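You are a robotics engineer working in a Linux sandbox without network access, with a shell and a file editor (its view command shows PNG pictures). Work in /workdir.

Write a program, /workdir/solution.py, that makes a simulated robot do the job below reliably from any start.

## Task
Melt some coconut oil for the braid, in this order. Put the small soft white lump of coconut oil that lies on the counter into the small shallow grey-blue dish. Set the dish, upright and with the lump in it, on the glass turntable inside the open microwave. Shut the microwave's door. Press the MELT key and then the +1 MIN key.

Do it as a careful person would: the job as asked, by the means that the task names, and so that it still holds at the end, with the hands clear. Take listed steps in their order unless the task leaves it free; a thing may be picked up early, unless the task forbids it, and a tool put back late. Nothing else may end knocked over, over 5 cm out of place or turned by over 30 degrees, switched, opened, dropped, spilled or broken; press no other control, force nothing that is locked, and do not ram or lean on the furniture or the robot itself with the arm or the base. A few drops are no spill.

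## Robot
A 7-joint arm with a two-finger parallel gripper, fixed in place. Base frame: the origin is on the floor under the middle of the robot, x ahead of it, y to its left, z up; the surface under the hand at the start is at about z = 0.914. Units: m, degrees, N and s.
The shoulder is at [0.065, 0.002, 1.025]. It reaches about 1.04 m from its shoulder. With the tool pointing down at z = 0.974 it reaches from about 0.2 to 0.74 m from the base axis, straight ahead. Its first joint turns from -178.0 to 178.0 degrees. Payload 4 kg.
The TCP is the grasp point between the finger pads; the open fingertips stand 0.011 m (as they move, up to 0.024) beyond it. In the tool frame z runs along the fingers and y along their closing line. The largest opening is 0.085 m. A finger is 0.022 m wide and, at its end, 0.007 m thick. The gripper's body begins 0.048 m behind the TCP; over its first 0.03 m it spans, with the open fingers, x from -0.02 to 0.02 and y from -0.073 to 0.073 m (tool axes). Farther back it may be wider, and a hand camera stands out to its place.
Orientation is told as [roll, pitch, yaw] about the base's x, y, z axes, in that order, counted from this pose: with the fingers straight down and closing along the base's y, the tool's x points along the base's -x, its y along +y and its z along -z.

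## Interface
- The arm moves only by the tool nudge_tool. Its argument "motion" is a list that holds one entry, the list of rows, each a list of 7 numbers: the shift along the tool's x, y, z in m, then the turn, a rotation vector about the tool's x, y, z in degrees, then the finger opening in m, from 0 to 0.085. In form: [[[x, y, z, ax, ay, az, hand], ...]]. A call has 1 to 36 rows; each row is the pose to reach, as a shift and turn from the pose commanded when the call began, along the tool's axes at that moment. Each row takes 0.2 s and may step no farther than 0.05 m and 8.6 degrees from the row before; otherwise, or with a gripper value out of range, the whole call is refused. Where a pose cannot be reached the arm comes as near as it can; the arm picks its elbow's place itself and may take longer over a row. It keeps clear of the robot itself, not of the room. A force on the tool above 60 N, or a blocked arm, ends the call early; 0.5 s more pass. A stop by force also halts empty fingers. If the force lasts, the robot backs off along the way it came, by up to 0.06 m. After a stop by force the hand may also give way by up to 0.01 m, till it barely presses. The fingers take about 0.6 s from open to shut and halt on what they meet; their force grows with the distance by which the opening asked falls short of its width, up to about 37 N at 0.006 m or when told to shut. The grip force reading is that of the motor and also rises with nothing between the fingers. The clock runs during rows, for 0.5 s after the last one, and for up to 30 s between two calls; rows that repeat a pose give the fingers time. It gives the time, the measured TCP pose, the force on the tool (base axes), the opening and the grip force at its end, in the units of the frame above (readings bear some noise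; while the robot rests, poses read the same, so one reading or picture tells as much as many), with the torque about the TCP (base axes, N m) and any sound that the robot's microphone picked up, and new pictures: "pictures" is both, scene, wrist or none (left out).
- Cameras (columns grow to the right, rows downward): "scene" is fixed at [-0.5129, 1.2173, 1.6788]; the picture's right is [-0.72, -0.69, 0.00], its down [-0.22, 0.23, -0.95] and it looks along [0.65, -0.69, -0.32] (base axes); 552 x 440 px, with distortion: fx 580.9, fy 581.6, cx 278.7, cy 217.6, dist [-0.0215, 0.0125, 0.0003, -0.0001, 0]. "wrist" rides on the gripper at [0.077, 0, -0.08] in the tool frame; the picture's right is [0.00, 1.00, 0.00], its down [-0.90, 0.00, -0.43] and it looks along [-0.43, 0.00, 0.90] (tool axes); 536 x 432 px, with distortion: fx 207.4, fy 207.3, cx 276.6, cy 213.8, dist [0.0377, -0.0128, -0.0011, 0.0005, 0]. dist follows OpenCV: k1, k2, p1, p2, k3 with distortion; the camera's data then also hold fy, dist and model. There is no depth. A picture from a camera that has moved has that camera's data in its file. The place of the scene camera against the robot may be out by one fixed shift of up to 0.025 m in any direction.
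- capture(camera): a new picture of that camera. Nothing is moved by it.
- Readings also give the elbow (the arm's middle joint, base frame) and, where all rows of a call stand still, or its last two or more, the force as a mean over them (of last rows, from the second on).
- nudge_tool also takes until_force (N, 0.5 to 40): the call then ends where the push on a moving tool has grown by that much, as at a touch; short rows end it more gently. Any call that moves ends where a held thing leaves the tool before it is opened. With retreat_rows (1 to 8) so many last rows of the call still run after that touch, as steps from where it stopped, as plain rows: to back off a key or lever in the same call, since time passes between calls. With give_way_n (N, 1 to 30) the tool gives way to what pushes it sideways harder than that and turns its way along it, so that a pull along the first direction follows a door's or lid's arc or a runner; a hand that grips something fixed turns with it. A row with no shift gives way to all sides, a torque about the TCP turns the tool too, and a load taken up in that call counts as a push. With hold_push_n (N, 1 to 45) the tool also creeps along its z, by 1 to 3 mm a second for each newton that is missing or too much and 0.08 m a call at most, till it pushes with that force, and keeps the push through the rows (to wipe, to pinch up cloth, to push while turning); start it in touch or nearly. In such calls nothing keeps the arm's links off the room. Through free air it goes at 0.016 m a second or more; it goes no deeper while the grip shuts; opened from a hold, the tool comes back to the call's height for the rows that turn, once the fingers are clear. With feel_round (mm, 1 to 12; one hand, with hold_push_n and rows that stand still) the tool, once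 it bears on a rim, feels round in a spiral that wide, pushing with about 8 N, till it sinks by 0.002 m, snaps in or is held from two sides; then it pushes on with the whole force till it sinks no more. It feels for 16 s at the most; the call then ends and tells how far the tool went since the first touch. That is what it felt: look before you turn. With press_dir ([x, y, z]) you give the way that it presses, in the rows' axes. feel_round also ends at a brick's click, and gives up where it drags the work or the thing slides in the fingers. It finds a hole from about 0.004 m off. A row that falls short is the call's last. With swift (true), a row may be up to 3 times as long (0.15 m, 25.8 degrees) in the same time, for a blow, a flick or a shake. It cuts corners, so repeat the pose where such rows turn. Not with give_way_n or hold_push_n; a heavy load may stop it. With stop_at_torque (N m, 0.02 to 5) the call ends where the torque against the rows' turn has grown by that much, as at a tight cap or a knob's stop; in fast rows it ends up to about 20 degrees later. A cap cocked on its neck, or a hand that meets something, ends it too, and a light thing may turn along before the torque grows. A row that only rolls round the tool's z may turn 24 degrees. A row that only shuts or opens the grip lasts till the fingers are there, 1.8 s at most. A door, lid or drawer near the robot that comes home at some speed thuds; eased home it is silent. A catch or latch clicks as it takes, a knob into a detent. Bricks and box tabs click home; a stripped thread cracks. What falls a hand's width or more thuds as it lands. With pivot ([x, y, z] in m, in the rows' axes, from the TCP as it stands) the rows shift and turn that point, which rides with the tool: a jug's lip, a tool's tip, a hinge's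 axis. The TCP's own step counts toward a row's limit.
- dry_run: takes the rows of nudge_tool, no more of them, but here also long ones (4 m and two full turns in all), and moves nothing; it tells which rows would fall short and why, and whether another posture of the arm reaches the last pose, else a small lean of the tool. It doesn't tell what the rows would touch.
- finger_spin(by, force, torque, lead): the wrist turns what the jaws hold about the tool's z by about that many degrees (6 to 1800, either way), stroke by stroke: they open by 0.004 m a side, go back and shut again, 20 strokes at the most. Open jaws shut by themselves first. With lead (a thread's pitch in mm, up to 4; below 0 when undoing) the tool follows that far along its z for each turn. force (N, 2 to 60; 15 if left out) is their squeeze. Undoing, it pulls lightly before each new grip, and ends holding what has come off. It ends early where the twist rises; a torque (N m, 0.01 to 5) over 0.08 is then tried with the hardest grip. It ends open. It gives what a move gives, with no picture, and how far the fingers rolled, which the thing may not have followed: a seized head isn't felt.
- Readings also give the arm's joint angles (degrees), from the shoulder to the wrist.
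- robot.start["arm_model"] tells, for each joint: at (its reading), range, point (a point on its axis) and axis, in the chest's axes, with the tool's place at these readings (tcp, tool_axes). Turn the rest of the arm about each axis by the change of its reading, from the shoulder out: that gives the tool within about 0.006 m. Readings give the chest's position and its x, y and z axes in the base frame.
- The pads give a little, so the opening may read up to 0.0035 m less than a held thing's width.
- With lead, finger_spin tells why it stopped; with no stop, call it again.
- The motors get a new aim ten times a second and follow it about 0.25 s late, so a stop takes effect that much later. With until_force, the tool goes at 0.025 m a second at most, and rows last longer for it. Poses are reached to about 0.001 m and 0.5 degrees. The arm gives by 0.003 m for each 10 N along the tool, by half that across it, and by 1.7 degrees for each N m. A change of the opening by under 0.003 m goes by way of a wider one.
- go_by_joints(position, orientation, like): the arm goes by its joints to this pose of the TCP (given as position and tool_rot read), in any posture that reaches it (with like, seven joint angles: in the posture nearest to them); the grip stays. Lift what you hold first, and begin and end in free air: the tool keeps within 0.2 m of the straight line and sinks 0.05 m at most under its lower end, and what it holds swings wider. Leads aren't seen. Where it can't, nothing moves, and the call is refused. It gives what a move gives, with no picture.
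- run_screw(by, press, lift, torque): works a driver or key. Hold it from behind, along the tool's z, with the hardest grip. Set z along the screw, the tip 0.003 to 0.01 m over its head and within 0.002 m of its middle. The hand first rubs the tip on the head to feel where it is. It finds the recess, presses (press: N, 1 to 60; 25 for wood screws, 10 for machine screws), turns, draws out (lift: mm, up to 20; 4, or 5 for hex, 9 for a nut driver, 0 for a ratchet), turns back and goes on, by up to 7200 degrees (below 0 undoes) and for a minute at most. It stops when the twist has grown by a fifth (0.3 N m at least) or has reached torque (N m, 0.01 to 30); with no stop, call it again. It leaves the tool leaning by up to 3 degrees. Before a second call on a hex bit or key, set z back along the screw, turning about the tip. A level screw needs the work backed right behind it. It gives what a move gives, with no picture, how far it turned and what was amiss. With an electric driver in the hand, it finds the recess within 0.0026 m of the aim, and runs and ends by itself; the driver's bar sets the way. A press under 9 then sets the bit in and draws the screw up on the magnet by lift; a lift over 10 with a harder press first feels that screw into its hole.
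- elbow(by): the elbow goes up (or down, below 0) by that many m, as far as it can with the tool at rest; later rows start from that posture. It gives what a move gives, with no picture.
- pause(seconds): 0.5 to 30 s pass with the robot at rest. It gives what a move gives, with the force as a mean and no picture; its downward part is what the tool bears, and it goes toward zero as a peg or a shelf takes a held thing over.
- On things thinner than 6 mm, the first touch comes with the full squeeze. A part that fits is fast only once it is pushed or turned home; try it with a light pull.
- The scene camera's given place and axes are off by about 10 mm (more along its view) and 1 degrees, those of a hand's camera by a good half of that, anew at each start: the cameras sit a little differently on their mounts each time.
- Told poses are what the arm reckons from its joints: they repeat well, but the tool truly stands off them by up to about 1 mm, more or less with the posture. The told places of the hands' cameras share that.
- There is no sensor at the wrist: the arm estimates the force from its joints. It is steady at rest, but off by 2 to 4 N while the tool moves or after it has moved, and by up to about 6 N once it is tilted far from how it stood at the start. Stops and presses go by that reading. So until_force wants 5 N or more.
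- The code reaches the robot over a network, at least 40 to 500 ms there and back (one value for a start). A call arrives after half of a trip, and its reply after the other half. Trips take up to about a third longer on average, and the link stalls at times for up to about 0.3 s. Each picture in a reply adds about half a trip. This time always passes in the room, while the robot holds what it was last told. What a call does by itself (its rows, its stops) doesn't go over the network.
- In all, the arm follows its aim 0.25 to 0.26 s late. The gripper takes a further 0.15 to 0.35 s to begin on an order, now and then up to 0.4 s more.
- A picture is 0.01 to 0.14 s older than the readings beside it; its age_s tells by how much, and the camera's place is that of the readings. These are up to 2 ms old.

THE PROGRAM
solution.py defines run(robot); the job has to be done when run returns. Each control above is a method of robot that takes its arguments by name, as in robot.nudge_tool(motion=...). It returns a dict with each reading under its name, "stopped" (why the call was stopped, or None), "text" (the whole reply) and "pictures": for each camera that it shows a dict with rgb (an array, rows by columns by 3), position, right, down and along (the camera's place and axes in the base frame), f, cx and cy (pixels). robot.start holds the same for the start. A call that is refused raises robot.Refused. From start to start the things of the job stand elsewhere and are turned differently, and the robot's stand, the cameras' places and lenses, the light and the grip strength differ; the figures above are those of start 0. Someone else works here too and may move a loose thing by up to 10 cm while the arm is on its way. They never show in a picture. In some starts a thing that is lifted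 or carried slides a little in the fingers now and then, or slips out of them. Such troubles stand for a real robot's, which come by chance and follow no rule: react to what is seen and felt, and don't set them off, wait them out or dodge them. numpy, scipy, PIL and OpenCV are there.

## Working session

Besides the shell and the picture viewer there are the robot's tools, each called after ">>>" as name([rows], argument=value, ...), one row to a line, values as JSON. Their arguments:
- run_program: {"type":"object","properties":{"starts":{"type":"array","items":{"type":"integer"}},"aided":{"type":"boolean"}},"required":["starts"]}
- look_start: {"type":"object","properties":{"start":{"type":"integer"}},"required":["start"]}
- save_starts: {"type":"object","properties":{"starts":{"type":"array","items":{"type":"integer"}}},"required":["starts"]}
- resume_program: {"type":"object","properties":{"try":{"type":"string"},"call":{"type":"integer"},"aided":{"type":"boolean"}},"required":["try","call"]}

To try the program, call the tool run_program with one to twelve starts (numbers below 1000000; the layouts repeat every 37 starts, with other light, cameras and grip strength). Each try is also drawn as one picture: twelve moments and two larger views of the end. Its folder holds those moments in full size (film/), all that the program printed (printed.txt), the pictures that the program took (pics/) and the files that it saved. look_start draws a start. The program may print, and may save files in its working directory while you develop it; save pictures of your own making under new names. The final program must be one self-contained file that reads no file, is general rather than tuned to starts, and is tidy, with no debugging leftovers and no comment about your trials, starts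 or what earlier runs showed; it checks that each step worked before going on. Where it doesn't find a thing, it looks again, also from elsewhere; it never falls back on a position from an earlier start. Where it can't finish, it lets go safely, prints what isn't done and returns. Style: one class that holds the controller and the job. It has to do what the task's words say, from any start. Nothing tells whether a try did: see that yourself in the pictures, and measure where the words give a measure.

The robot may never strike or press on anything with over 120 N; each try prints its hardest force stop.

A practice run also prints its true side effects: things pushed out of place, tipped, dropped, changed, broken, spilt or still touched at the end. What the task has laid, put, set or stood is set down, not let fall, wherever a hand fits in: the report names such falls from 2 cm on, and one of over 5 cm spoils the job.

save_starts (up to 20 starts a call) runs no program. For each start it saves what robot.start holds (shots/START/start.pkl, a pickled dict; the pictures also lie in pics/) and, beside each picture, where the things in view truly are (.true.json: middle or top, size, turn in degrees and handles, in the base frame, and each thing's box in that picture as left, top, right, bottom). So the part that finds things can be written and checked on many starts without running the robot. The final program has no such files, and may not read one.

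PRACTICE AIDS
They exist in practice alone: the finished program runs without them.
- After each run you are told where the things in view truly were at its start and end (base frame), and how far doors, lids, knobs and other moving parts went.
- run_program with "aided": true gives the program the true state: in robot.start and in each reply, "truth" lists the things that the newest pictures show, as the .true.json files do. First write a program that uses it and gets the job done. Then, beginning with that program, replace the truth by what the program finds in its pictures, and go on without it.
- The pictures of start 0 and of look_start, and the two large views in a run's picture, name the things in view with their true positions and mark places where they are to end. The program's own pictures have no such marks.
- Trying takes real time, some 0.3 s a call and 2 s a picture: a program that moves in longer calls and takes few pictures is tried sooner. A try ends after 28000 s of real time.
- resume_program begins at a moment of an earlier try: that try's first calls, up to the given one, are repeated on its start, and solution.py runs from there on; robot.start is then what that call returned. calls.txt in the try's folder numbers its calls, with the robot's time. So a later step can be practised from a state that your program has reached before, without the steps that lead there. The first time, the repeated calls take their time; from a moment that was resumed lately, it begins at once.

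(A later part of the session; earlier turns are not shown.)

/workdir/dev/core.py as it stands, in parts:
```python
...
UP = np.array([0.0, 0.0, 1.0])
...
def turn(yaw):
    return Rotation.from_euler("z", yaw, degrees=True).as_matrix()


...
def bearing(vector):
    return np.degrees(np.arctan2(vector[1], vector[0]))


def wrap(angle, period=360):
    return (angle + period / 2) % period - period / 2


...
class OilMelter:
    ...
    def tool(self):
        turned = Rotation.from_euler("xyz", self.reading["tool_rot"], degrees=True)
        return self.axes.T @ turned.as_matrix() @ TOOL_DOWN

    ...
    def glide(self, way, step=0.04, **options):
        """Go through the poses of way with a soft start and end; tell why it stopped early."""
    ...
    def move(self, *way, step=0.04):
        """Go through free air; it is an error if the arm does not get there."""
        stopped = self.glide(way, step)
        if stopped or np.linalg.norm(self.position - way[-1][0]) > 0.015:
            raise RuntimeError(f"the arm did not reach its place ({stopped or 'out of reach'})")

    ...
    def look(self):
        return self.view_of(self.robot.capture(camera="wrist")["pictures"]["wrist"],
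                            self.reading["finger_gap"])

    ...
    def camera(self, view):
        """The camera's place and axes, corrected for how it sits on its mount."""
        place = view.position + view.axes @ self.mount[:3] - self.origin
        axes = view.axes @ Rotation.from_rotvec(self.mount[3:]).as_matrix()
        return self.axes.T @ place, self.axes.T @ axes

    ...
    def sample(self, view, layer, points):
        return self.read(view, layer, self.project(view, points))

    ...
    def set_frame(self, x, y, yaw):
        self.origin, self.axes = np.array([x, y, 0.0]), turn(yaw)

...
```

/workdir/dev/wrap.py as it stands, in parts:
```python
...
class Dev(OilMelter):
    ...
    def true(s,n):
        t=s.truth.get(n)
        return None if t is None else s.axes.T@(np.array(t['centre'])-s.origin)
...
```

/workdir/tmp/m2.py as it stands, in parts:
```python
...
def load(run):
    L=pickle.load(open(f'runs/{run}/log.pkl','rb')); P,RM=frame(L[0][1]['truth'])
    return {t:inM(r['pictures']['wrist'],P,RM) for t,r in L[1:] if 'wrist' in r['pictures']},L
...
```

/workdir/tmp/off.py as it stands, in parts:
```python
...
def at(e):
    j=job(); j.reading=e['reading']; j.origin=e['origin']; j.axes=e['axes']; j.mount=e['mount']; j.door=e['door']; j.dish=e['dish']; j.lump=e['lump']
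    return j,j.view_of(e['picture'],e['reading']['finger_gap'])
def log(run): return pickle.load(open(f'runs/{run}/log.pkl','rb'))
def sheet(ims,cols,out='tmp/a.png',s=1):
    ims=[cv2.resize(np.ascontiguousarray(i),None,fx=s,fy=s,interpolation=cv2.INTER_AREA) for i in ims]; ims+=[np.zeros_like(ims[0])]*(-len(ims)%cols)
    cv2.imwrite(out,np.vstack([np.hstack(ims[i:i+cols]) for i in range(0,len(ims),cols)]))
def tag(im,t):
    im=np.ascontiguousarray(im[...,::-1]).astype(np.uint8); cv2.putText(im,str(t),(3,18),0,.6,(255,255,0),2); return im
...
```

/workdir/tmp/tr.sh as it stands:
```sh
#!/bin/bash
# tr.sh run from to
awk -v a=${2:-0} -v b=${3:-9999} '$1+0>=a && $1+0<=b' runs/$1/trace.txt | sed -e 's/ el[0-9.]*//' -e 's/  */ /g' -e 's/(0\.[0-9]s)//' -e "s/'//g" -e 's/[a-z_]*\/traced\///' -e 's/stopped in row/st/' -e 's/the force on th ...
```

>>> resume_program(try="013_start27", call=44, aided=true)

```text
start 27: the program ran to its end; ended at 118 s after 18 calls; force stops 0; side effects: oil lump is still touched; picture: runs/017_start27/film.png
truly, at the start (base frame, m): coconut oil lump middle [0.55, -0.1, 0.922]; melting dish middle [0.55, -0.313, 0.929], turned 180.0 degrees; plate glass top [0.698, -0.825, 0.96], turned -180.0 degrees; microwave door middle [0.845, -0.486, 1.055], turned to 80.0 degrees (shut 0.0, open 100.0); melt key middle [0.453, -0.648, 1.064], slid to -0.0 (shut 0.0, open 0.002); one minute key middle [0.453, -0.648, 1.05], slid to -0.0 (shut 0.0, open 0.002); oil dish middle [0.78, -0.053, 0.937], turned 180.0 degrees; coconut oil lid middle [0.77, 0.087, 0.991], turned -90.0 degrees; mug middle [0.78, -0.228, 0.961], turned -30.0 degrees; coconut oil jar middle [0.77, 0.087, 0.954], turned -90.0 degrees; oil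 brush middle [0.87, -0.148, 0.918], turned -177.0 degrees
truly, at the end (base frame, m): coconut oil lump middle [0.559, -0.313, 0.961]; melting dish middle [0.55, -0.313, 0.929], turned -180.0 degrees; plate glass top [0.698, -0.825, 0.96], turned -180.0 degrees; microwave door middle [0.845, -0.486, 1.055], turned to 80.0 degrees (shut 0.0, open 100.0); mug middle [0.78, -0.228, 0.961], turned -30.0 degrees; oil brush middle [0.87, -0.148, 0.918], turned -177.0 degrees; oil dish middle [0.78, -0.053, 0.937], turned 180.0 degrees
truly, parts that move: microwave door turns from 0 (shut) to 100 (open) degrees: 80 at the start, 80 to 80 on the way, 80 at the end; melt key slides from 0 (shut) to 2 (open) mm: -0 at the start, -0 to -0 on the way, -0 at the end; one minute key slides from 0 (shut) to 2 (open) mm: -0 at the start, -0 to -0 on the way, -0 at the end; popcorn key slides from 0 (shut) to 2 (open) mm: -0 at the start, -0 to -0 on the way, -0 at the end; potato key slides from 0 (shut) to 2 (open) mm: -0 at the start, -0 to -0 on the way, -0 at the end; pizza key slides from 0 (shut) to 2 (open) mm: -0 at the start, -0 to -0 on the way, -0 at the end; drink key slides from 0 (shut) to 2 (open) mm: -0 at the start, -0 to -0 on the way, -0 at the end; plate key slides from 0 (shut) to 2 (open) mm: -0 at the start, -0 to -0 on the way, -0 at the end
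start [-0.3467 -0.3245  1.0054] [0.2, 0.2, 0.5] lump in tool [ 1.6117 -7.2711 15.4283] 1.003 [-0.347 -0.327  0.929]
low [-0.3468 -0.3241  0.9506] [-0.7, 1.0, -0.9] lump in tool [ 1.6069 -6.8617 14.6269] 0.949 [-0.347 -0.327  0.929]
pressed [-0.3469 -0.3245  0.946 ] [0.3, -0.1, -0.1] lump in tool [ 1.8253 -7.2319 11.0285] 0.949 [-0.347 -0.327  0.929]
up [-0.3469 -0.3248  0.9712] [0.6, 0.4, 0.1] lump in tool [ 1.6323 -6.5579 11.2258] 0.974 [-0.347 -0.327  0.929]
twist [-0.3467 -0.3242  0.9515] [0.7, -1.0, 0.4] lump in tool [ 1.9571 -6.9681 10.4879] 0.954 [-0.347 -0.327  0.929]
up [-0.3465 -0.3251  0.9713] [-0.7, -0.1, -0.5] lump in tool [ 1.8081 -6.711  10.3558] 0.974 [-0.347 -0.327  0.929]
shake [-0.3469 -0.3241  0.957 ] [0.0, 0.9, -0.5] lump in tool [ 1.7026 -6.8647 11.018 ] 0.96 [-0.347 -0.327  0.929]
up [-0.3469 -0.3245  0.9723] [0.9, 0.7, -2.1] lump in tool [ 1.5463 -6.2847 11.3165] 0.975 [-0.347 -0.327  0.929]
```

```bash
cd /workdir && tmp/tr.sh 013_start27 40 130 200 | head -70; sed -n 30,50p runs/013_start27/calls.txt | cut -c1-200
```

```text
 42.5 search 13 [-0.3987 -0.4892 1.2111] e1.5 J [-128, 1, -68, 86, -29, 78, 62] F [1.4, 0.9, -1.5] g 0.0851 0.2 
 42.5 LOOK 7 run/fill_dish/search dish [-0.3481 -0.3257 0.929 ] 0 lump [-0.5611 -0.3253 0.922 ]
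 42.5 lumps -> [{place: ([-0.5608, -0.3267, 0.914 ]), width: 0.0258, length: 0.0371, heading: 113.4837, score: 0.6854}, {place: ([-0.5604, -0.3265, 0.914 ]), width: 0.0285, length: 0.0393, heading: 11
 46.1 close_look 11 [-0.5759 -0.4021 1.0333] e0.6 J [-49, 26, -56, 88, 22, 78, -21] F [2.0, 0.2, 0.7] g 0.0851 0.2 
 46.1 LOOK 8 search/confirm/close_look dish [-0.3481 -0.3257 0.929 ] 0 lump [-0.5611 -0.3253 0.922 ]
 46.1 lumps -> [{place: ([-0.5605, -0.3259, 0.914 ]), width: 0.0266, length: 0.0349, heading: 114.2888, score: 0.5864}, {place: ([-0.5604, -0.3261, 0.914 ]), width: 0.0275, length: 0.0358, heading: 11
 49.1 pick_lump 10 [-0.5605 -0.3256 0.9768] e0.4 J [-43, 41, -58, 80, 34, 78, 9] F [0.0, -1.2, 0.5] g 0.0471 0.1 
 49.1 LOOK 9 pick_lump dish [-0.3481 -0.3257 0.929 ] 0 lump [-0.5611 -0.3253 0.922 ]
 49.1 lumps -> [{place: ([-0.559 , -0.3282, 0.914 ]), width: 0.0262, length: 0.0347, heading: 114.2956, score: 0.6966}, {place: ([-0.5598, -0.3268, 0.914 ]), width: 0.0272, length: 0.0379, heading: 11
 52.3 pick_lump 9 [-0.5609 -0.3257 0.9413] e0.5 J [-43, 43, -57, 83, 36, 73, 7] F [0.9, 0.0, 1.1] g 0.0471 0.1 
 54.2 fingers 4 [-0.5608 -0.3257 0.9415] e0.2 J [-43, 43, -57, 83, 36, 73, 7] F [1.6, 0.4, 1.8] g 0.0256 1.6 
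 56.5 pick_lump 8 [-0.5604 -0.3265 0.9843] e0.6 J [-42, 40, -58, 78, 34, 80, 9] F [1.1, 0.0, 0.0] g 0.0256 0.7 
 56.5 pick_lump -> False 
 58.4 fingers 4 [-0.5604 -0.3265 0.9843] e0.0 J [-42, 40, -58, 78, 34, 80, 9] F [1.1, 0.3, 0.4] g 0.0365 0.1 
 60.6 give_up_lump 7 [-0.5605 -0.3264 1.0348] e0.5 J [-42, 38, -59, 72, 33, 87, 11] F [0.0, -0.4, 0.1] g 0.0365 0.1 
 63.9 close_look 13 [-0.3897 -0.3914 1.0326] e1.2 J [-58, 34, -46, 72, 24, 84, -18] F [0.2, 0.8, -0.8] g 0.0851 0.0 
 63.9 LOOK 10 search/confirm/close_look dish [-0.3481 -0.3257 0.929 ] 0 lump [-0.548 -0.3203 0.927 ]
 63.9 dishes -> [{place: ([-0.3478, -0.3263, 0.914 ]), radius: 0.0425, share: 1.0}] 
 63.9 holds_lump -> False 
 66.8 close_look 9 [-0.5757 -0.4011 1.0341] e0.9 J [-49, 26, -56, 88, 21, 78, -20] F [0.0, 0.3, 1.3] g 0.0851 0.0 
 66.8 LOOK 11 search/confirm/close_look dish [-0.3481 -0.3257 0.929 ] 0 lump [-0.548 -0.3203 0.927 ]
 66.8 lumps -> [{place: ([-0.5468, -0.3217, 0.914 ]), width: 0.0177, length: 0.0363, heading: 111.8593, score: 0.5808}, {place: ([-0.5468, -0.3217, 0.914 ]), width: 0.0186, length: 0.0372, heading: 11
 69.6 pick_lump 9 [-0.5467 -0.3212 0.9762] e0.9 J [-43, 42, -58, 78, 35, 79, 8] F [1.2, 0.5, 0.1] g 0.0376 0.1 
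 69.6 LOOK 12 pick_lump dish [-0.3481 -0.3257 0.929 ] 0 lump [-0.548 -0.3203 0.927 ]
 69.6 lumps -> [{place: ([-0.5452, -0.3262, 0.914 ]), width: 0.0182, length: 0.0458, heading: 111.6352, score: 0.5879}] 
 72.7 pick_lump 9 [-0.5468 -0.3219 0.9426] e0.7 J [-43, 43, -56, 82, 36, 74, 6] F [1.5, 0.7, -0.4] g 0.0376 0.1 
 74.9 fingers 4 [-0.5468 -0.3219 0.9426] e0.0 J [-43, 43, -56, 82, 36, 74, 6] F [0.9, 1.3, -0.3] g 0.016 0.1 
 76.8 fingers 4 [-0.5468 -0.3219 0.9427] e0.1 J [-43, 43, -56, 82, 36, 74, 6] F [-0.1, 0.7, 2.2] g 0.0141 5.4 
 79.1 pick_lump 8 [-0.547 -0.3217 0.9847] e0.3 J [-43, 41, -58, 77, 35, 80, 8] F [-0.1, 0.7, -0.8] g 0.0137 4.8 
 79.1 pick_lump -> True 
 83.8 lay_lump 20 [-0.3477 -0.3256 0.9848] e0.8 J [-47, 44, -32, 58, 22, 83, -55] F [0.7, 0.4, -1.2] g 0.0137 4.3 
 83.8 LOOK 13 lay_lump dish [-0.3481 -0.3257 0.929 ] 0 lump [-0.3461 -0.3247 0.969 ]
 83.8 dishes -> [{place: ([-0.3479, -0.326 , 0.914 ]), radius: 0.0424, share: 0.6111}, {place: ([-0.3479, -0.326 , 0.914 ]), radius: 0.0424, share: 0.6111}] 
 87.0 lay_lump 9 [-0.3477 -0.3232 0.9514] e0.5 J [-48, 46, -33, 62, 24, 78, -57] F [0.2, 0.9, 2.0] g 0.0137 4.4 
 88.9 fingers 4 [-0.3477 -0.3232 0.9514] e0.0 J [-48, 46, -33, 62, 24, 78, -57] F [0.9, 0.2, 1.2] g 0.0203 0.0 
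 90.6 lay_lump 5 [-0.3477 -0.3232 0.9546] e0.8 J [-48, 45, -33, 62, 23, 78, -57] F [-0.4, -0.2, 0.9] g 0.0276 0.0 
 92.9 lay_lump 8 [-0.3476 -0.3232 1.0051] e0.5 J [-46, 44, -33, 55, 22, 86, -55] F [0.2, 0.2, 0.5] g 0.0276 0.0 
 92.9 lay_lump -> True 
 95.8 close_look 11 [-0.3891 -0.3904 1.0338] e0.6 J [-57, 34, -45, 71, 24, 84, -18] F [1.0, 0.8, 0.4] g 0.0847 0.1 
 95.8 LOOK 14 search/confirm/close_look dish [-0.3481 -0.3257 0.929 ] 0 lump [-0.4181 -0.3695 1.031 ]
 95.8 dishes -> [{place: ([-0.3478, -0.3264, 0.914 ]), radius: 0.0424, share: 1.0}] 
 95.8 holds_lump -> True 
 95.8 plan_setting -> [([ 0.115, -0.188, 0.96 ]), 19] 
 100.2 bend_wrist 16 [-0.452 -0.3576 1.2993] e2.0 J [-69, -16, -30, 105, -43, 26, 38] F [1.8, 0.7, -1.0] g 0.0199 0.0 
 103.4 by_joints -> True 
 103.4 plan_pinch -> 15 
 107.5 take_dish 17 [-0.4026 -0.3822 0.9985] e1.2 J [-27, 37, -41, 121, -84, -88, 18] F [2.4, 0.7, 0.6] g 0.0199 0.1 
 107.5 LOOK 15 take_dish dish [-0.3481 -0.3257 0.929 ] 0 lump [-0.3881 -0.3756 0.995 ]
 107.5 dishes -> [{place: ([-0.3477, -0.3253, 0.914 ]), radius: 0.0428, share: 0.6111}] 
 110.0 take_dish 7 [-0.3536 -0.3695 0.9776] e0.3 J [-32, 40, -38, 119, -77, -84, 19] F [1.0, 1.3, 0.7] g 0.0199 0.1 
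 110.0 LOOK 16 take_dish dish [-0.3481 -0.3257 0.929 ] 0 lump [-0.3391 -0.3627 0.974 ]
 110.0 plan_pinch -> 15 
 112.3 take_dish 6 [-0.4021 -0.3821 0.998 ] e0.4 J [-26, 37, -41, 121, -84, -88, 18] F [1.0, 1.2, 0.5] g 0.0199 0.1 
 112.3 LOOK 17 take_dish dish [-0.3481 -0.3257 0.929 ] 0 lump [-0.3871 -0.3756 0.994 ]
 112.3 dishes -> [{place: ([-0.3483, -0.3264, 0.914 ]), radius: 0.0432, share: 0.6111}] 
 114.7 take_dish 7 [-0.3538 -0.3703 0.9779] e0.6 J [-32, 41, -38, 119, -77, -84, 18] F [1.8, 2.2, -0.4] g 0.0199 0.0 
 114.7 LOOK 18 take_dish dish [-0.3481 -0.3257 0.929 ] 0 lump [-0.3391 -0.3637 0.974 ]
 117.8 take_dish 10 [-0.3451 -0.3675 0.9482] e0.8 J [-31, 44, -36, 120, -73, -84, 14] F [3.3, 2.8, -0.3] g 0.0199 0.0 
 119.1 settle 3 [-0.3443 -0.3676 0.9481] e0.2 J [-31, 44, -36, 120, -73, -84, 14] F [1.6, 2.9, 0.6] g 0.0199 0.2 
 121.0 fingers 4 [-0.3443 -0.3678 0.949 ] e0.9 J [-31, 44, -36, 120, -73, -84, 14] F [2.0, 2.4, 2.6] g 0.0065 26.4 
 121.0 take_dish -> 15 
 122.7 carry 5 [-0.3442 -0.3673 0.9626] e0.8 J [-32, 43, -37, 119, -74, -84, 17] F [1.5, 1.6, -0.3] g 0.0044 27.2 
 122.7 LOOK 19 carry dish [-0.3441 -0.3247 0.93 ] 2 lump [-0.3381 -0.3697 0.979 ]
 122.7 carry -> True 
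 127.7 carry 20 [-0.057 -0.2311 0.9635] e2.6 J [-48, 58, -30, 72, -63, -51, 51] F [2.4, 1.3, 0.9] g 0.0036 26.8 
 127.7 LOOK 20 carry dish [-0.248 -0.3048 0.929 ] 0 lump [-0.0509 -0.2322 0.981 ]
 127.7 carry -> True 
30 64.1 s capture
31 66.8 s nudge_tool
32 67.0 s capture
33 69.6 s nudge_tool
34 69.9 s capture
35 72.7 s nudge_tool
36 74.9 s nudge_tool
37 76.8 s nudge_tool
38 79.1 s nudge_tool
39 83.8 s nudge_tool
40 84.0 s capture
41 87.0 s nudge_tool
42 88.9 s nudge_tool
43 90.6 s nudge_tool
44 92.9 s nudge_tool
45 95.8 s nudge_tool
46 96.0 s capture
47 100.2 s nudge_tool
48 103.4 s go_by_joints
49 107.5 s nudge_tool
50 107.8 s capture
```

```bash
cd /workdir && cat > dev/x1.py <<'EOF'

def run(robot):
    d=Dev(robot); d.set_frame(0.877,-0.66,-90); d.opening=0.0276; d.door=80
    def show(t):
        d.look(); l=d.truth['coconut oil lump']
        print(t,d.position,d.reading['wrist_force'],'lump in tool',1000*d.tool.T@(d.true('coconut oil lump')-d.position),l['top_z'],d.true('melting dish'))
    p,t=d.position,d.tool; low=np.r_[p[:2],.944+.0235+.0015]; show('start')
    d.move((low,t),step=.008); show('low')
    for s in (.025,.035,.045):
        d.glide([(low-s*t[:,1],t)],step=.004); show('wipe')
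    d.move((d.position+.02*UP,t),step=.008); show('up')
    pickle.dump(d.log,open('log.pkl','wb'))
EOF
cat dev/core.py dev/wrap.py dev/x1.py > solution.py
```

```text
(no output)
```

>>> resume_program(try="013_start27", call=44, aided=true)

```text
start 27: the program ran to its end; ended at 107 s after 12 calls; force stops 0; side effects: none; picture: runs/018_start27/film.png
truly, at the start (base frame, m): coconut oil lump middle [0.55, -0.1, 0.922]; melting dish middle [0.55, -0.313, 0.929], turned 180.0 degrees; plate glass top [0.698, -0.825, 0.96], turned -180.0 degrees; microwave door middle [0.845, -0.486, 1.055], turned to 80.0 degrees (shut 0.0, open 100.0); melt key middle [0.453, -0.648, 1.064], slid to -0.0 (shut 0.0, open 0.002); one minute key middle [0.453, -0.648, 1.05], slid to -0.0 (shut 0.0, open 0.002); oil dish middle [0.78, -0.053, 0.937], turned 180.0 degrees; coconut oil lid middle [0.77, 0.087, 0.991], turned -90.0 degrees; mug middle [0.78, -0.228, 0.961], turned -30.0 degrees; coconut oil jar middle [0.77, 0.087, 0.954], turned -90.0 degrees; oil brush middle [0.87, -0.148, 0.918], turned -177.0 degrees
truly, at the end (base frame, m): coconut oil lump middle [0.571, -0.309, 0.934]; melting dish middle [0.55, -0.313, 0.929], turned -180.0 degrees; plate glass top [0.698, -0.825, 0.96], turned -180.0 degrees; microwave door middle [0.845, -0.486, 1.055], turned to 80.0 degrees (shut 0.0, open 100.0); melt key middle [0.453, -0.648, 1.064], slid to -0.0 (shut 0.0, open 0.002); one minute key middle [0.453, -0.648, 1.05], slid to -0.0 (shut 0.0, open 0.002); mug middle [0.78, -0.228, 0.961], turned -30.0 degrees; oil brush middle [0.87, -0.148, 0.918], turned -177.0 degrees; oil dish middle [0.78, -0.053, 0.937], turned 180.0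 degrees; stop key middle [0.494, -0.648, 0.985], slid to -0.0 (shut 0.0, open 0.002); door release button middle [0.474, -0.646, 0.956], slid to -0.0 (shut 0.0, open 0.005); reheat key middle [0.495, -0.648, 1.064], slid to -0.0 (shut 0.0, open 0.002); drink key middle [0.495, -0.648, 1.078], slid to -0.0 (shut 0.0, open 0.002); thirty second key middle [0.474, -0.648, 1.05], slid to -0.0 (shut 0.0, open 0.002); soften key middle [0.474, -0.648, 1.064], slid to -0.0 (shut 0.0, open 0.002); start key middle [0.452, -0.648, 0.985], slid to -0.0 (shut 0.0, open 0.002)
truly, parts that move: microwave door turns from 0 (shut) to 100 (open) degrees: 80 at the start, 80 to 80 on the way, 80 at the end; melt key slides from 0 (shut) to 2 (open) mm: -0 at the start, -0 to -0 on the way, -0 at the end; one minute key slides from 0 (shut) to 2 (open) mm: -0 at the start, -0 to -0 on the way, -0 at the end; stop key slides from 0 (shut) to 2 (open) mm: -0 at the start, -0 to -0 on the way, -0 at the end; door release button slides from 0 (shut) to 5 (open) mm: -0 at the start, -0 to -0 on the way, -0 at the end; reheat key slides from 0 (shut) to 2 (open) mm: -0 at the start, -0 to -0 on the way, -0 at the end; drink key slides from 0 (shut) to 2 (open) mm: -0 at the start, -0 to -0 on the way, -0 at the end; thirty second key slides from 0 (shut) to 2 (open) mm: -0 at the start, -0 to -0 on the way, -0 at the end
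start [-0.3467 -0.3245  1.0054] [0.2, 0.2, 0.5] lump in tool [ 1.6117 -7.2711 15.4283] 1.003 [-0.347 -0.327  0.929]
low [-0.3468 -0.3243  0.9679] [0.1, 0.7, 0.1] lump in tool [ 1.6578 -7.0539 14.9276] 0.966 [-0.347 -0.327  0.929]
wipe [-0.3533 -0.3005  0.9692] [-0.2, -0.8, -0.5] lump in tool [ 0.549   2.8706 34.1912] 0.948 [-0.347 -0.327  0.929]
wipe [-0.3557 -0.2904  0.9695] [0.8, 0.4, 0.1] lump in tool [-0.0062 14.2146 34.4506] 0.948 [-0.347 -0.327  0.929]
wipe [-0.3582 -0.2811  0.9687] [1.1, -0.6, 0.3] lump in tool [ 0.4495 26.036  34.6102] 0.945 [-0.347 -0.327  0.929]
up [-0.3582 -0.2816  0.989 ] [0.7, -0.4, -0.5] lump in tool [ 0.5879 25.6228 54.912 ] 0.945 [-0.347 -0.327  0.929]
```

```bash
cd /workdir && cat tmp/d1.py; cat > tmp/e1.py <<'EOF'
from off import *
import glob,os
for r in sorted(os.listdir('runs')):
    if os.path.exists(f'runs/{r}/log.pkl') and r>='009':
        L=log(r); print(r,len(L),' '.join(f"{i}:{e['who'].split('/')[-1][:9]}" for i,e in enumerate(L)))
EOF
python3 tmp/e1.py; python3 - <<'EOF'
import json,glob,numpy as np,sys
sys.path.insert(0,'/workdir/dev')
from core import *
import os
os.chdir('/workdir')
for s in range(37):
    T={}
    for f in glob.glob(f'shots/{s}/pics/*.true.json'):
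        d=json.load(open(f)); d=d if isinstance(d,list) else d.get('things',d)
        for t in d: T[t['name']]=t
    if 'microwave door' not in T: print(s,'no door',list(T)[:3]); continue
    d=T['microwave door']; P=np.array(d['pivot']); yaw=wrap(round((bearing(np.array(d['centre'])-P)-190.3)/45)*45)
    f=lambda n:(np.round((turn(-yaw)@(np.array(T[n]['centre'])-P))[:2],3) if n in T else None)
    print(s,yaw,'dish',f('melting dish'),'lump',f('coconut oil lump'),'mug',f('mug'),'oil dish',f('oil dish'),'brush',f('oil brush'))
EOF
```

```text
from off import *
import glob
runs=[r[5:] for r in sorted(glob.glob('runs/009*')+glob.glob('runs/013*')) if r!='runs/009_start2']
ims=[]
for r in runs:
    L=log(r); n=0; seen=set()
    for i,e in enumerate(L):
        if not e['who'].endswith('close_look'): continue
        j,v=at(e); d=true(j,e,'melting dish'); l=true(j,e,'coconut oil lump')
        if d is None or np.linalg.norm(j.camera(v)[0][:2]-d[:2])>.03: continue
        full=l is not None and np.linalg.norm(l-d)<.04
        if full in seen: continue
        seen.add(full)
        st=np.arange(-.05,.05,.0007); g=d*[1,1,0]+.932*UP+np.stack(np.meshgrid(st,-st,[0]),-1)[:,:,0]
        ims.append(tag(np.stack([j.sample(v,v.rgb[...,c],g)[0] for c in range(3)],-1),r[9:]+'F'*int(full)))
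ims2=[]
for r in runs:
    L=log(r)
    for i,e in enumerate(L):
        if e['who'].endswith('load_dish') and (i==len(L)-1 or L[i+1]['who'].endswith('shut_door')):
            j,v=at(e); p=j.project(v,np.array([.13,-.18,.975])).astype(int)
            ims2.append(tag(cv2.resize(np.asarray(e['picture']['rgb'])[p[1]-50:p[1]+50,p[0]-50:p[0]+50],ims[0].shape[:2],interpolation=cv2.INTER_CUBIC),r[9:]))
sheet(ims+ims2,8)
for r in runs:
    L=log(r); out=[]
    for i,e in enumerate(L):
        if e['who'].endswith(('take_dish','carry')) and i<22:
            j,v=at(e); t=j.tool; h=bearing(t[:,2]); 
            foot=j.position-j.pinch(np.zeros(3),h)[0] if e['who'].endswith('carry') else e['dish']
            sp=np.array([level(a) for a in range(0,360,5)]); vis=j.sample(v,v.white,foot+DISH_HEIGHT*UP+np.array([.04,.045])[:,None,None]*sp)[1].all(0).sum()
            f=j.rim_fit(v,foot+DISH_HEIGHT*UP); out.append(f"{e['who'][-4:]}{i} v{vis} "+('None' if f is None else '%d %.0f,%.0f r%.1f'%(f.share*72,*(1000*(f.place-foot)[:2]),1000*f.radius)))
    print(r,' | '.join(out[:6]))
009_start0 24 0:find_micr 1:find_micr 2:find_micr 3:find_micr 4:search 5:close_loo 6:search 7:close_loo 8:pick_lump 9:pick_lump 10:lay_lump 11:close_loo 12:take_dish 13:take_dish 14:carry 15:carry 16:carry 17:carry 18:load_dish 19:load_dish 20:shut_door 21:read_disp 22:read_disp 23:read_disp
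009_start10 25 0:find_micr 1:find_micr 2:find_micr 3:find_micr 4:find_micr 5:search 6:close_loo 7:search 8:close_loo 9:pick_lump 10:pick_lump 11:lay_lump 12:close_loo 13:take_dish 14:take_dish 15:carry 16:carry 17:carry 18:carry 19:load_dish 20:load_dish 21:shut_door 22:read_disp 23:read_disp 24:read_disp
009_start2 2 0:find_micr 1:find_micr
011_start0 9 0:show 1:show 2:show 3:show 4:show 5:show 6:show 7:show 8:show
012_start0 6 0:show 1:show 2:show 3:show 4:show 5:show
013_start11 21 0:find_micr 1:find_micr 2:find_micr 3:find_micr 4:search 5:close_loo 6:search 7:close_loo 8:pick_lump 9:lay_lump 10:close_loo 11:take_dish 12:take_dish 13:carry 14:carry 15:carry 16:carry 17:load_dish 18:load_dish 19:load_dish 20:load_dish
013_start12 51 0:find_micr 1:find_micr 2:find_micr 3:find_micr 4:search 5:close_loo 6:search 7:close_loo 8:pick_lump 9:lay_lump 10:close_loo 11:take_dish 12:take_dish 13:take_dish 14:take_dish 15:take_dish 16:take_dish 17:take_dish 18:take_dish 19:close_loo 20:take_dish 21:take_dish 22:take_dish 23:take_dish 24:take_dish 25:take_dish 26:take_dish 27:take_dish 28:close_loo 29:take_dish 30:take_dish 31:take_dish 32:take_dish 33:take_dish 34:take_dish 35:take_dish 36:take_dish 37:close_loo 38:take_dish 39:take_dish 40:take_dish 41:take_dish 42:take_dish 43:take_dish 44:take_dish 45:take_dish 46:shut_door 47:shut_door 48:read_disp 49:read_disp 50:read_disp
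013_start13 30 0:find_micr 1:find_micr 2:find_micr 3:find_micr 4:find_micr 5:search 6:close_loo 7:search 8:close_loo 9:pick_lump 10:close_loo 11:close_loo 12:pick_lump 13:lay_lump 14:close_loo 15:take_dish 16:take_dish 17:carry 18:carry 19:carry 20:carry 21:load_dish 22:load_dish 23:load_dish 24:load_dish 25:shut_door 26:shut_door 27:read_disp 28:read_disp 29:read_disp
013_start2 28 0:find_micr 1:find_micr 2:find_micr 3:find_micr 4:find_micr 5:find_micr 6:search 7:close_loo 8:search 9:close_loo 10:pick_lump 11:lay_lump 12:close_loo 13:take_dish 14:take_dish 15:carry 16:carry 17:carry 18:carry 19:load_dish 20:load_dish 21:load_dish 22:load_dish 23:shut_door 24:shut_door 25:read_disp 26:read_disp 27:read_disp
013_start27 32 0:find_micr 1:find_micr 2:find_micr 3:find_micr 4:find_micr 5:search 6:close_loo 7:search 8:close_loo 9:pick_lump 10:close_loo 11:close_loo 12:pick_lump 13:lay_lump 14:close_loo 15:take_dish 16:take_dish 17:take_dish 18:take_dish 19:carry 20:carry 21:carry 22:carry 23:load_dish 24:load_dish 25:load_dish 26:load_dish 27:shut_door 28:shut_door 29:read_disp 30:read_disp 31:read_disp
013_start3 26 0:find_micr 1:find_micr 2:find_micr 3:find_micr 4:search 5:close_loo 6:search 7:close_loo 8:pick_lump 9:lay_lump 10:close_loo 11:take_dish 12:take_dish 13:carry 14:carry 15:carry 16:carry 17:load_dish 18:load_dish 19:load_dish 20:load_dish 21:shut_door 22:shut_door 23:read_disp 24:read_disp 25:read_disp
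013_start35 15 0:find_micr 1:find_micr 2:find_micr 3:find_micr 4:search 5:close_loo 6:search 7:close_loo 8:pick_lump 9:lay_lump 10:close_loo 11:take_dish 12:take_dish 13:carry 14:carry
013_start7 30 0:find_micr 1:find_micr 2:find_micr 3:find_micr 4:find_micr 5:search 6:close_loo 7:search 8:close_loo 9:pick_lump 10:close_loo 11:close_loo 12:pick_lump 13:lay_lump 14:close_loo 15:take_dish 16:take_dish 17:carry 18:carry 19:carry 20:carry 21:load_dish 22:load_dish 23:load_dish 24:load_dish 25:shut_door 26:shut_door 27:read_disp 28:read_disp 29:read_disp
014_start12 9 0:show 1:show 2:show 3:show 4:show 5:show 6:show 7:show 8:show
016_start35 8 0:show 1:show 2:show 3:show 4:show 5:show 6:show 7:show
017_start27 8 0:show 1:show 2:show 3:show 4:show 5:show 6:show 7:show
018_start27 6 0:show 1:show 2:show 3:show 4:show 5:show
0 -45.0 dish [-0.445 -0.327] lump [-0.559 -0.327] mug None oil dish None brush None
1 -45.0 dish [-0.428 -0.359] lump [-0.559 -0.327] mug None oil dish None brush None
2 0.0 dish [-0.39  -0.245] lump [-0.56  -0.327] mug None oil dish None brush None
3 -45.0 dish [-0.257 -0.371] lump [-0.56  -0.327] mug None oil dish None brush None
4 -90.0 dish [-0.41  -0.393] lump [-0.56  -0.327] mug [-0.495 -0.163] oil dish [-0.67  -0.163] brush [-0.575 -0.073]
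5 -45.0 dish [-0.211 -0.443] lump [-0.56  -0.327] mug None oil dish None brush None
6 -45.0 dish [-0.319 -0.477] lump [-0.559 -0.327] mug [-0.495 -0.185] oil dish None brush None
7 -90.0 dish [-0.205 -0.186] lump [-0.56  -0.327] mug [-0.415 -0.097] oil dish [-0.59  -0.097] brush [-0.495 -0.007]
8 0.0 dish [-0.363 -0.37 ] lump [-0.56  -0.327] mug None oil dish None brush None
9 -45.0 dish [-0.133 -0.253] lump [-0.56  -0.327] mug None oil dish None brush None
10 -90.0 dish [-0.423 -0.348] lump [-0.56  -0.327] mug [-0.54  -0.097] oil dish None brush None
11 -45.0 dish [-0.32  -0.392] lump [-0.561 -0.327] mug None oil dish None brush None
12 -45.0 dish [-0.409 -0.415] lump [-0.559 -0.327] mug [-0.495 -0.185] oil dish None brush None
13 -90.0 dish [-0.277 -0.251] lump [-0.56  -0.327] mug [-0.453 -0.097] oil dish [-0.628 -0.097] brush [-0.533 -0.007]
14 -90.0 dish [-0.288 -0.341] lump [-0.56  -0.327] mug [-0.535 -0.097] oil dish [-0.71  -0.097] brush [-0.615 -0.007]
15 -45.0 dish [-0.373 -0.305] lump [-0.561 -0.327] mug None oil dish None brush None
16 -45.0 dish [-0.359 -0.484] lump [-0.56  -0.327] mug None oil dish None brush None
17 -45.0 dish [-0.361 -0.396] lump [-0.559 -0.327] mug [-0.495 -0.164] oil dish None brush None
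18 -45.0 dish [-0.335 -0.461] lump [-0.559 -0.327] mug [-0.494 -0.182] oil dish None brush None
19 -45.0 dish [-0.344 -0.327] lump [-0.559 -0.327] mug [-0.429 -0.098] oil dish None brush None
20 -45.0 dish [-0.369 -0.386] lump [-0.559 -0.327] mug [-0.494 -0.161] oil dish None brush None
21 -90.0 dish [-0.41  -0.373] lump [-0.56  -0.327] mug [-0.495 -0.142] oil dish [-0.67  -0.143] brush [-0.575 -0.053]
22 -45.0 dish [-0.272 -0.361] lump [-0.56  -0.327] mug None oil dish None brush None
23 -90.0 dish [-0.332 -0.499] lump [-0.56  -0.327] mug [-0.495 -0.163] oil dish [-0.67  -0.163] brush [-0.575 -0.073]
24 -45.0 dish [-0.298 -0.322] lump [-0.559 -0.327] mug [-0.495 -0.216] oil dish None brush None
25 -45.0 dish [-0.338 -0.327] lump [-0.559 -0.327] mug None oil dish None brush None
26 -45.0 dish [-0.41  -0.407] lump [-0.559 -0.327] mug [-0.495 -0.177] oil dish None brush None
27 -90.0 dish [-0.347 -0.327] lump [-0.56  -0.327] mug [-0.432 -0.097] oil dish [-0.607 -0.097] brush [-0.512 -0.007]
28 -45.0 dish [-0.251 -0.359] lump [-0.56  -0.327] mug None oil dish None brush None
29 -90.0 dish [-0.374 -0.287] lump [-0.56  -0.327] mug [-0.537 -0.097] oil dish [-0.712 -0.097] brush None
30 -45.0 dish [-0.395 -0.377] lump [-0.56  -0.327] mug None oil dish None brush None
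31 -45.0 dish [-0.322 -0.327] lump [-0.559 -0.327] mug None oil dish None brush None
32 -45.0 dish [-0.455 -0.327] lump [-0.56  -0.327] mug [-0.54  -0.097] oil dish None brush None
33 -90.0 dish [-0.307 -0.251] lump [-0.56  -0.327] mug [-0.394 -0.097] oil dish [-0.569 -0.097] brush [-0.474 -0.007]
34 -90.0 dish [-0.448 -0.327] lump [-0.56  -0.327] mug [-0.533 -0.097] oil dish None brush None
35 -45.0 dish [-0.416 -0.3  ] lump [-0.56  -0.327] mug None oil dish None brush None
36 -45.0 dish [-0.361 -0.327] lump [-0.559 -0.327] mug None oil dish None brush None
```

```bash
cd /workdir && cat > tmp/e2.py <<'EOF'
from off import *
import glob
runs=[r[5:] for r in sorted(glob.glob('runs/009*')+glob.glob('runs/013*')) if r!='runs/009_start2']
for r in runs:
    L=log(r); out=[]
    for i,e in enumerate(L):
        if not e['who'].endswith('close_look'): continue
        j,v=at(e); d=true(j,e,'melting dish'); l=true(j,e,'coconut oil lump')
        if d is None or np.linalg.norm(j.camera(v)[0][:2]-d[:2])>.03: continue
        full=l is not None and np.linalg.norm(l-d)<.04
        st=np.arange(-.033,.0331,.001); off=np.stack(np.meshgrid(st,st,[0]),-1)[:,:,0]
        g=j.sample(v,v.rgb[...,1],d*[1,1,0]+.928*UP+off)[0]
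        raw=g.copy()
        g=np.log(cv2.medianBlur(g,5)+20)
        gr=np.hypot(cv2.Sobel(g,cv2.CV_32F,1,0),cv2.Sobel(g,cv2.CV_32F,0,1))/8
        ins=np.linalg.norm(off,axis=-1)<.032
        out.append(f"{'F' if full else 'e'}{i} med{np.median(raw):.0f} n.02={(gr[ins]>.02).sum()} n.03={(gr[ins]>.03).sum()} n.05={(gr[ins]>.05).sum()} p97={np.percentile(gr[ins],97):.3f}")
    print(r); print('   '+'\n   '.join(out[:3]))
EOF
python3 tmp/e2.py; for r in runs/009* runs/013*; do echo $r; grep LOOK $r/trace.txt | sed -e 's/.*dish \[/[/' | awk '{$1=$1};1' | head -14 | cut -c1-70 | sed -n '4p;8p;10p;12p'; done 2>/dev/null | head -60
```

```text
009_start0
   e5 med102 n.02=581 n.03=184 n.05=22 p97=0.036
   F11 med96 n.02=1235 n.03=832 n.05=520 p97=0.219
009_start10
   e6 med145 n.02=577 n.03=148 n.05=12 p97=0.034
   F12 med117 n.02=1165 n.03=788 n.05=390 p97=0.205
013_start11
   e5 med133 n.02=935 n.03=275 n.05=57 p97=0.043
   F10 med114 n.02=1431 n.03=1034 n.05=644 p97=0.222
013_start12
   e5 med134 n.02=902 n.03=303 n.05=119 p97=0.061
   F10 med143 n.02=1560 n.03=893 n.05=493 p97=0.154
   F19 med151 n.02=1558 n.03=887 n.05=473 p97=0.157
013_start13
   e6 med233 n.02=678 n.03=172 n.05=25 p97=0.034
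   e10 med240 n.02=598 n.03=155 n.05=25 p97=0.033
   F14 med191 n.02=1303 n.03=903 n.05=603 p97=0.198
013_start2
   e7 med174 n.02=454 n.03=200 n.05=72 p97=0.044
   F12 med136 n.02=1575 n.03=1209 n.05=721 p97=0.199
013_start27
   e6 med146 n.02=551 n.03=183 n.05=6 p97=0.035
   e10 med149 n.02=547 n.03=199 n.05=6 p97=0.037
   e14 med154 n.02=521 n.03=205 n.05=23 p97=0.039
013_start3
   e5 med142 n.02=877 n.03=469 n.05=173 p97=0.066
   F10 med148 n.02=1422 n.03=901 n.05=473 p97=0.124
013_start35
   e5 med127 n.02=1055 n.03=461 n.05=126 p97=0.056
   F10 med125 n.02=1610 n.03=1095 n.05=494 p97=0.240
013_start7
   e6 med175 n.02=810 n.03=384 n.05=55 p97=0.046
   e10 med195 n.02=711 n.03=329 n.05=25 p97=0.042
   F14 med154 n.02=1325 n.03=902 n.05=520 p97=0.229
runs/009_start0
[-0.4443 -0.3276 0.929 ] 0 lump [-0.5582 -0.329 0.922 ]
[-0.4454 -0.3272 0.929 ] 0 lump [-0.5592 -0.3282 0.922 ]
[-0.4454 -0.3272 0.929 ] 0 lump [-0.5635 -0.3297 0.96 ]
[-0.4454 -0.3272 0.929 ] 0 lump [-0.4291 -0.3364 0.932 ]
runs/009_start10
[-0.4222 -0.3455 0.929 ] 0 lump [-0.5591 -0.3241 0.922 ]
[-0.4245 -0.3485 0.929 ] 0 lump [-0.5615 -0.3277 0.922 ]
[-0.4245 -0.3485 0.929 ] 0 lump [-0.5615 -0.3277 0.922 ]
[-0.4245 -0.3485 0.929 ] 0 lump [-0.4265 -0.3496 0.961 ]
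runs/009_start2
runs/013_start11
[-0.3165 -0.39 0.929 ] 0 lump [-0.5572 -0.3258 0.922 ]
[-0.3199 -0.3924 0.929 ] 0 lump [-0.5607 -0.3286 0.922 ]
[-0.3199 -0.3924 0.929 ] 0 lump [-0.3206 -0.3931 0.964 ]
[-0.3199 -0.3924 0.929 ] 0 lump [-0.3185 -0.3881 0.93 ]
runs/013_start12
[-0.4062 -0.4133 0.929 ] 0 lump [-0.5558 -0.3251 0.922 ]
[-0.408 -0.4154 0.929 ] 0 lump [-0.5578 -0.3275 0.922 ]
[-0.408 -0.4154 0.929 ] 0 lump [-0.408 -0.414 0.965]
[-0.408 -0.4154 0.929 ] 0 lump [-0.4143 -0.3934 0.934 ]
runs/013_start13
[-0.2738 -0.2451 0.929 ] 0 lump [-0.5569 -0.3208 0.922 ]
[-0.2767 -0.2477 0.929 ] 0 lump [-0.5598 -0.3234 0.922 ]
[-0.2767 -0.2477 0.929 ] 0 lump [-0.5598 -0.3234 0.922 ]
[-0.2767 -0.2477 0.929 ] 0 lump [-0.5598 -0.3214 0.924 ]
runs/013_start2
[-0.3814 -0.2364 0.929 ] 0 lump [-0.5517 -0.3177 0.922 ]
[-0.3885 -0.2435 0.929 ] 0 lump [-0.5586 -0.3253 0.922 ]
[-0.3885 -0.2435 0.929 ] 0 lump [-0.5586 -0.3253 0.922 ]
[-0.3885 -0.2435 0.929 ] 0 lump [-0.3875 -0.2445 0.967 ]
runs/013_start27
[-0.3506 -0.3223 0.929 ] 0 lump [-0.5636 -0.322 0.922 ]
[-0.3481 -0.3257 0.929 ] 0 lump [-0.5611 -0.3253 0.922 ]
[-0.3481 -0.3257 0.929 ] 0 lump [-0.5611 -0.3253 0.922 ]
[-0.3481 -0.3257 0.929 ] 0 lump [-0.548 -0.3203 0.927 ]
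runs/013_start3
[-0.2612 -0.376 0.929 ] 0 lump [-0.5647 -0.3328 0.922 ]
[-0.2584 -0.3726 0.929 ] 0 lump [-0.5618 -0.3282 0.922 ]
[-0.2584 -0.3726 0.929 ] 0 lump [-0.2591 -0.3733 0.964 ]
[-0.2584 -0.3726 0.929 ] 0 lump [-0.2641 -0.3499 0.934 ]
runs/013_start35
[-0.4175 -0.2999 0.929 ] 0 lump [-0.5618 -0.3267 0.922 ]
[-0.418 -0.2998 0.929 ] 0 lump [-0.5623 -0.3265 0.922 ]
[-0.418 -0.2998 0.929 ] 0 lump [-0.418 -0.3012 0.965 ]
[-0.418 -0.2998 0.929 ] 0 lump [-0.4222 -0.2814 0.935 ]
runs/013_start7
[-0.2043 -0.1817 0.929 ] 0 lump [-0.5595 -0.3222 0.922 ]
[-0.203 -0.1838 0.929 ] 0 lump [-0.5586 -0.3233 0.922 ]
[-0.203 -0.1838 0.929 ] 0 lump [-0.5586 -0.3233 0.922 ]
[-0.203 -0.1838 0.929 ] 0 lump [-0.5696 -0.3352 0.923 ]
```

```bash
cd /workdir && python3 tmp/d1.py >/dev/null
```

```text
(no output)
```

View /workdir/tmp/a.png

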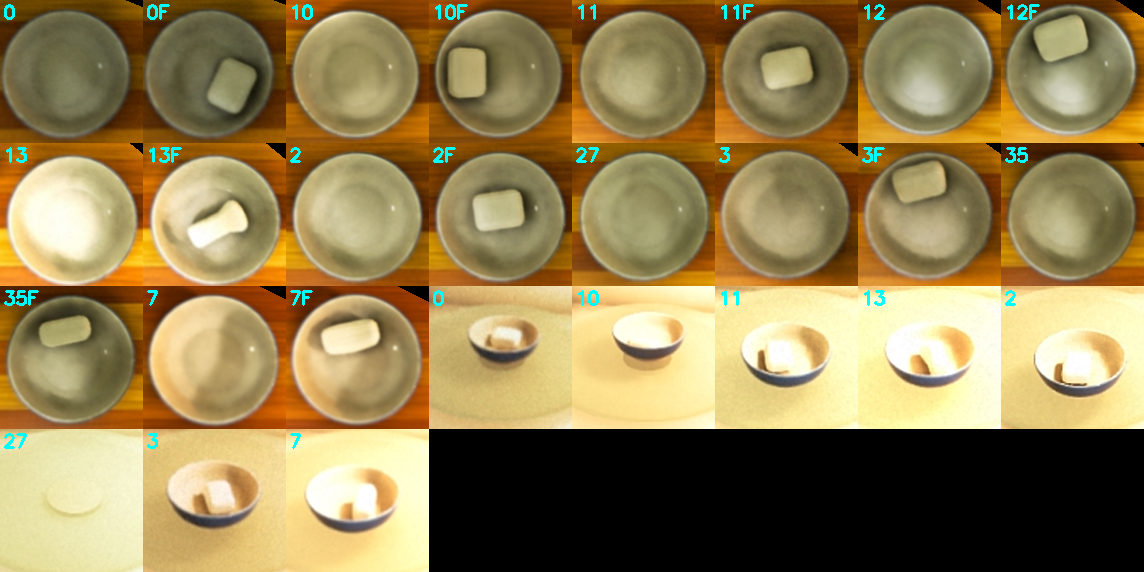

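```bash
cd /workdir && cat > tmp/e2.py <<'EOF'
from off import *
import glob
runs=[r[5:] for r in sorted(glob.glob('runs/009*')+glob.glob('runs/013*')) if r!='runs/009_start2']
rows=[];ims=[]
for r in runs:
    L=log(r); seen=set()
    for i,e in enumerate(L):
        if not e['who'].endswith('close_look'): continue
        j,v=at(e); d=true(j,e,'melting dish'); l=true(j,e,'coconut oil lump')
        if d is None or np.linalg.norm(j.camera(v)[0][:2]-d[:2])>.03: continue
        full=l is not None and np.linalg.norm(l-d)<.04
        if full in seen: continue
        seen.add(full)
        st=np.arange(-.04,.0401,.001); off=np.stack(np.meshgrid(st,st,[0]),-1)[:,:,0]
        g=j.sample(v,v.rgb[...,1],d*[1,1,0]+.935*UP+off)[0]
        g=np.log(cv2.medianBlur(g,5)+20)
        ins=np.linalg.norm(off,axis=-1)<.033
        gx,gy=cv2.Sobel(g,cv2.CV_32F,1,0)/8,cv2.Sobel(g,cv2.CV_32F,0,1)/8
        gr=np.hypot(gx,gy)
        hp=np.hypot(gx-cv2.medianBlur(gx,5),gy-cv2.medianBlur(gy,5))
        dog=np.abs(cv2.GaussianBlur(g,(0,0),1)-cv2.GaussianBlur(g,(0,0),2.5))
        m=(gr>.08)&ins
        c=off[m].mean(0) if m.any() else np.zeros(3)
        rows.append((full,r[9:],(gr[ins]>.07).sum(),(gr[ins]>.08).sum(),(gr[ins]>.1).sum(),(dog[ins]>.04).sum(),(dog[ins]>.06).sum(),np.round(1000*c[:2]),None if not full else np.round(1000*(l-d)[:2])))
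        ims.append(tag(cv2.resize(np.dstack([np.clip(gr*ins*1500,0,255)]*3),None,fx=1.8,fy=1.8),r[9:]))
for x in sorted(rows,key=lambda x:x[0]): print(*x)
EOF
python3 tmp/e2.py
```

```text
False 0 7 0 0 5 0 [0. 0.] None
False 10 25 10 0 0 0 [  1. -32.] None
False 11 41 8 0 12 0 [-24. -17.] None
False 12 124 111 79 176 69 [ -7. -27.] None
False 13 8 0 0 0 0 [0. 0.] None
False 2 26 13 0 0 0 [ -5. -27.] None
False 27 0 0 0 0 0 [0. 0.] None
False 3 101 58 4 57 0 [-10. -25.] None
False 35 93 60 20 86 4 [-13. -25.] None
False 7 0 0 0 11 2 [0. 0.] None
True 0 443 392 319 809 611 [15. -9.] [16. -9.]
True 10 251 191 152 539 432 [-16.   1.] [-21.   1.]
True 11 422 371 294 776 555 [3. 5.] [1. 4.]
True 12 363 308 222 637 413 [-6. -0.] [-6. 22.]
True 13 439 369 259 687 437 [ 2. -2.] [ 2. -3.]
True 2 473 394 303 838 611 [4. 6.] [-1.  4.]
True 3 321 263 174 601 312 [-5. -2.] [-6. 23.]
True 35 322 282 240 700 505 [-5. 14.] [-4. 18.]
True 7 382 337 275 781 565 [-5. 18.] [-4. 16.]
```

```bash
cd /workdir && sed -i 's/d\*\[1,1,0\]+.935\*UP+off/j.dishes(v,d*[1,1,0]+COUNTER*UP,.02)[0].place+DISH_HEIGHT*UP+off/; s/m=(gr>.08)&ins/m=(dog>.05)\&ins/' tmp/e2.py && python3 tmp/e2.py
```

```text
False 0 16 0 0 35 0 [ -6. -31.] None
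False 10 34 14 0 51 0 [ -5. -31.] None
False 11 43 13 0 71 0 [-27. -13.] None
False 12 123 105 70 218 99 [ -7. -27.] None
False 13 12 0 0 18 0 [ -6. -30.] None
False 2 30 15 0 14 0 [0. 0.] None
False 27 0 0 0 2 0 [0. 0.] None
False 3 105 71 10 105 0 [ -1. -29.] None
False 35 87 65 21 141 3 [-12. -24.] None
False 7 0 0 0 9 0 [26.  8.] None
True 0 370 329 281 717 536 [16. -8.] [16. -9.]
True 10 327 253 195 694 526 [-17.  -0.] [-21.   1.]
True 11 404 348 278 809 528 [3. 6.] [1. 4.]
True 12 398 329 238 789 523 [-5.  6.] [-6. 22.]
True 13 424 351 261 711 441 [4. 2.] [ 2. -3.]
True 2 445 383 288 816 575 [1. 6.] [-1.  4.]
True 3 333 267 190 731 362 [-2.  9.] [-6. 23.]
True 35 308 266 223 724 500 [-2. 18.] [-4. 18.]
True 7 380 330 266 763 545 [-2. 17.] [-4. 16.]
```

```bash
cd /workdir && cat > tmp/e3.py <<'EOF'
from off import *
ims=[]
for r,idx in (('013_start11',(17,18,19,20)),('013_start3',(17,18,19,20)),('013_start27',(23,24,25,26))):
    L=log(r)
    for i in idx: ims.append(tag(np.asarray(L[i]['picture']['rgb']),f'{r[9:]}:{i}'))
sheet(ims,4,s=.62)
EOF
python3 tmp/e3.py
```

```text
(no output)
```

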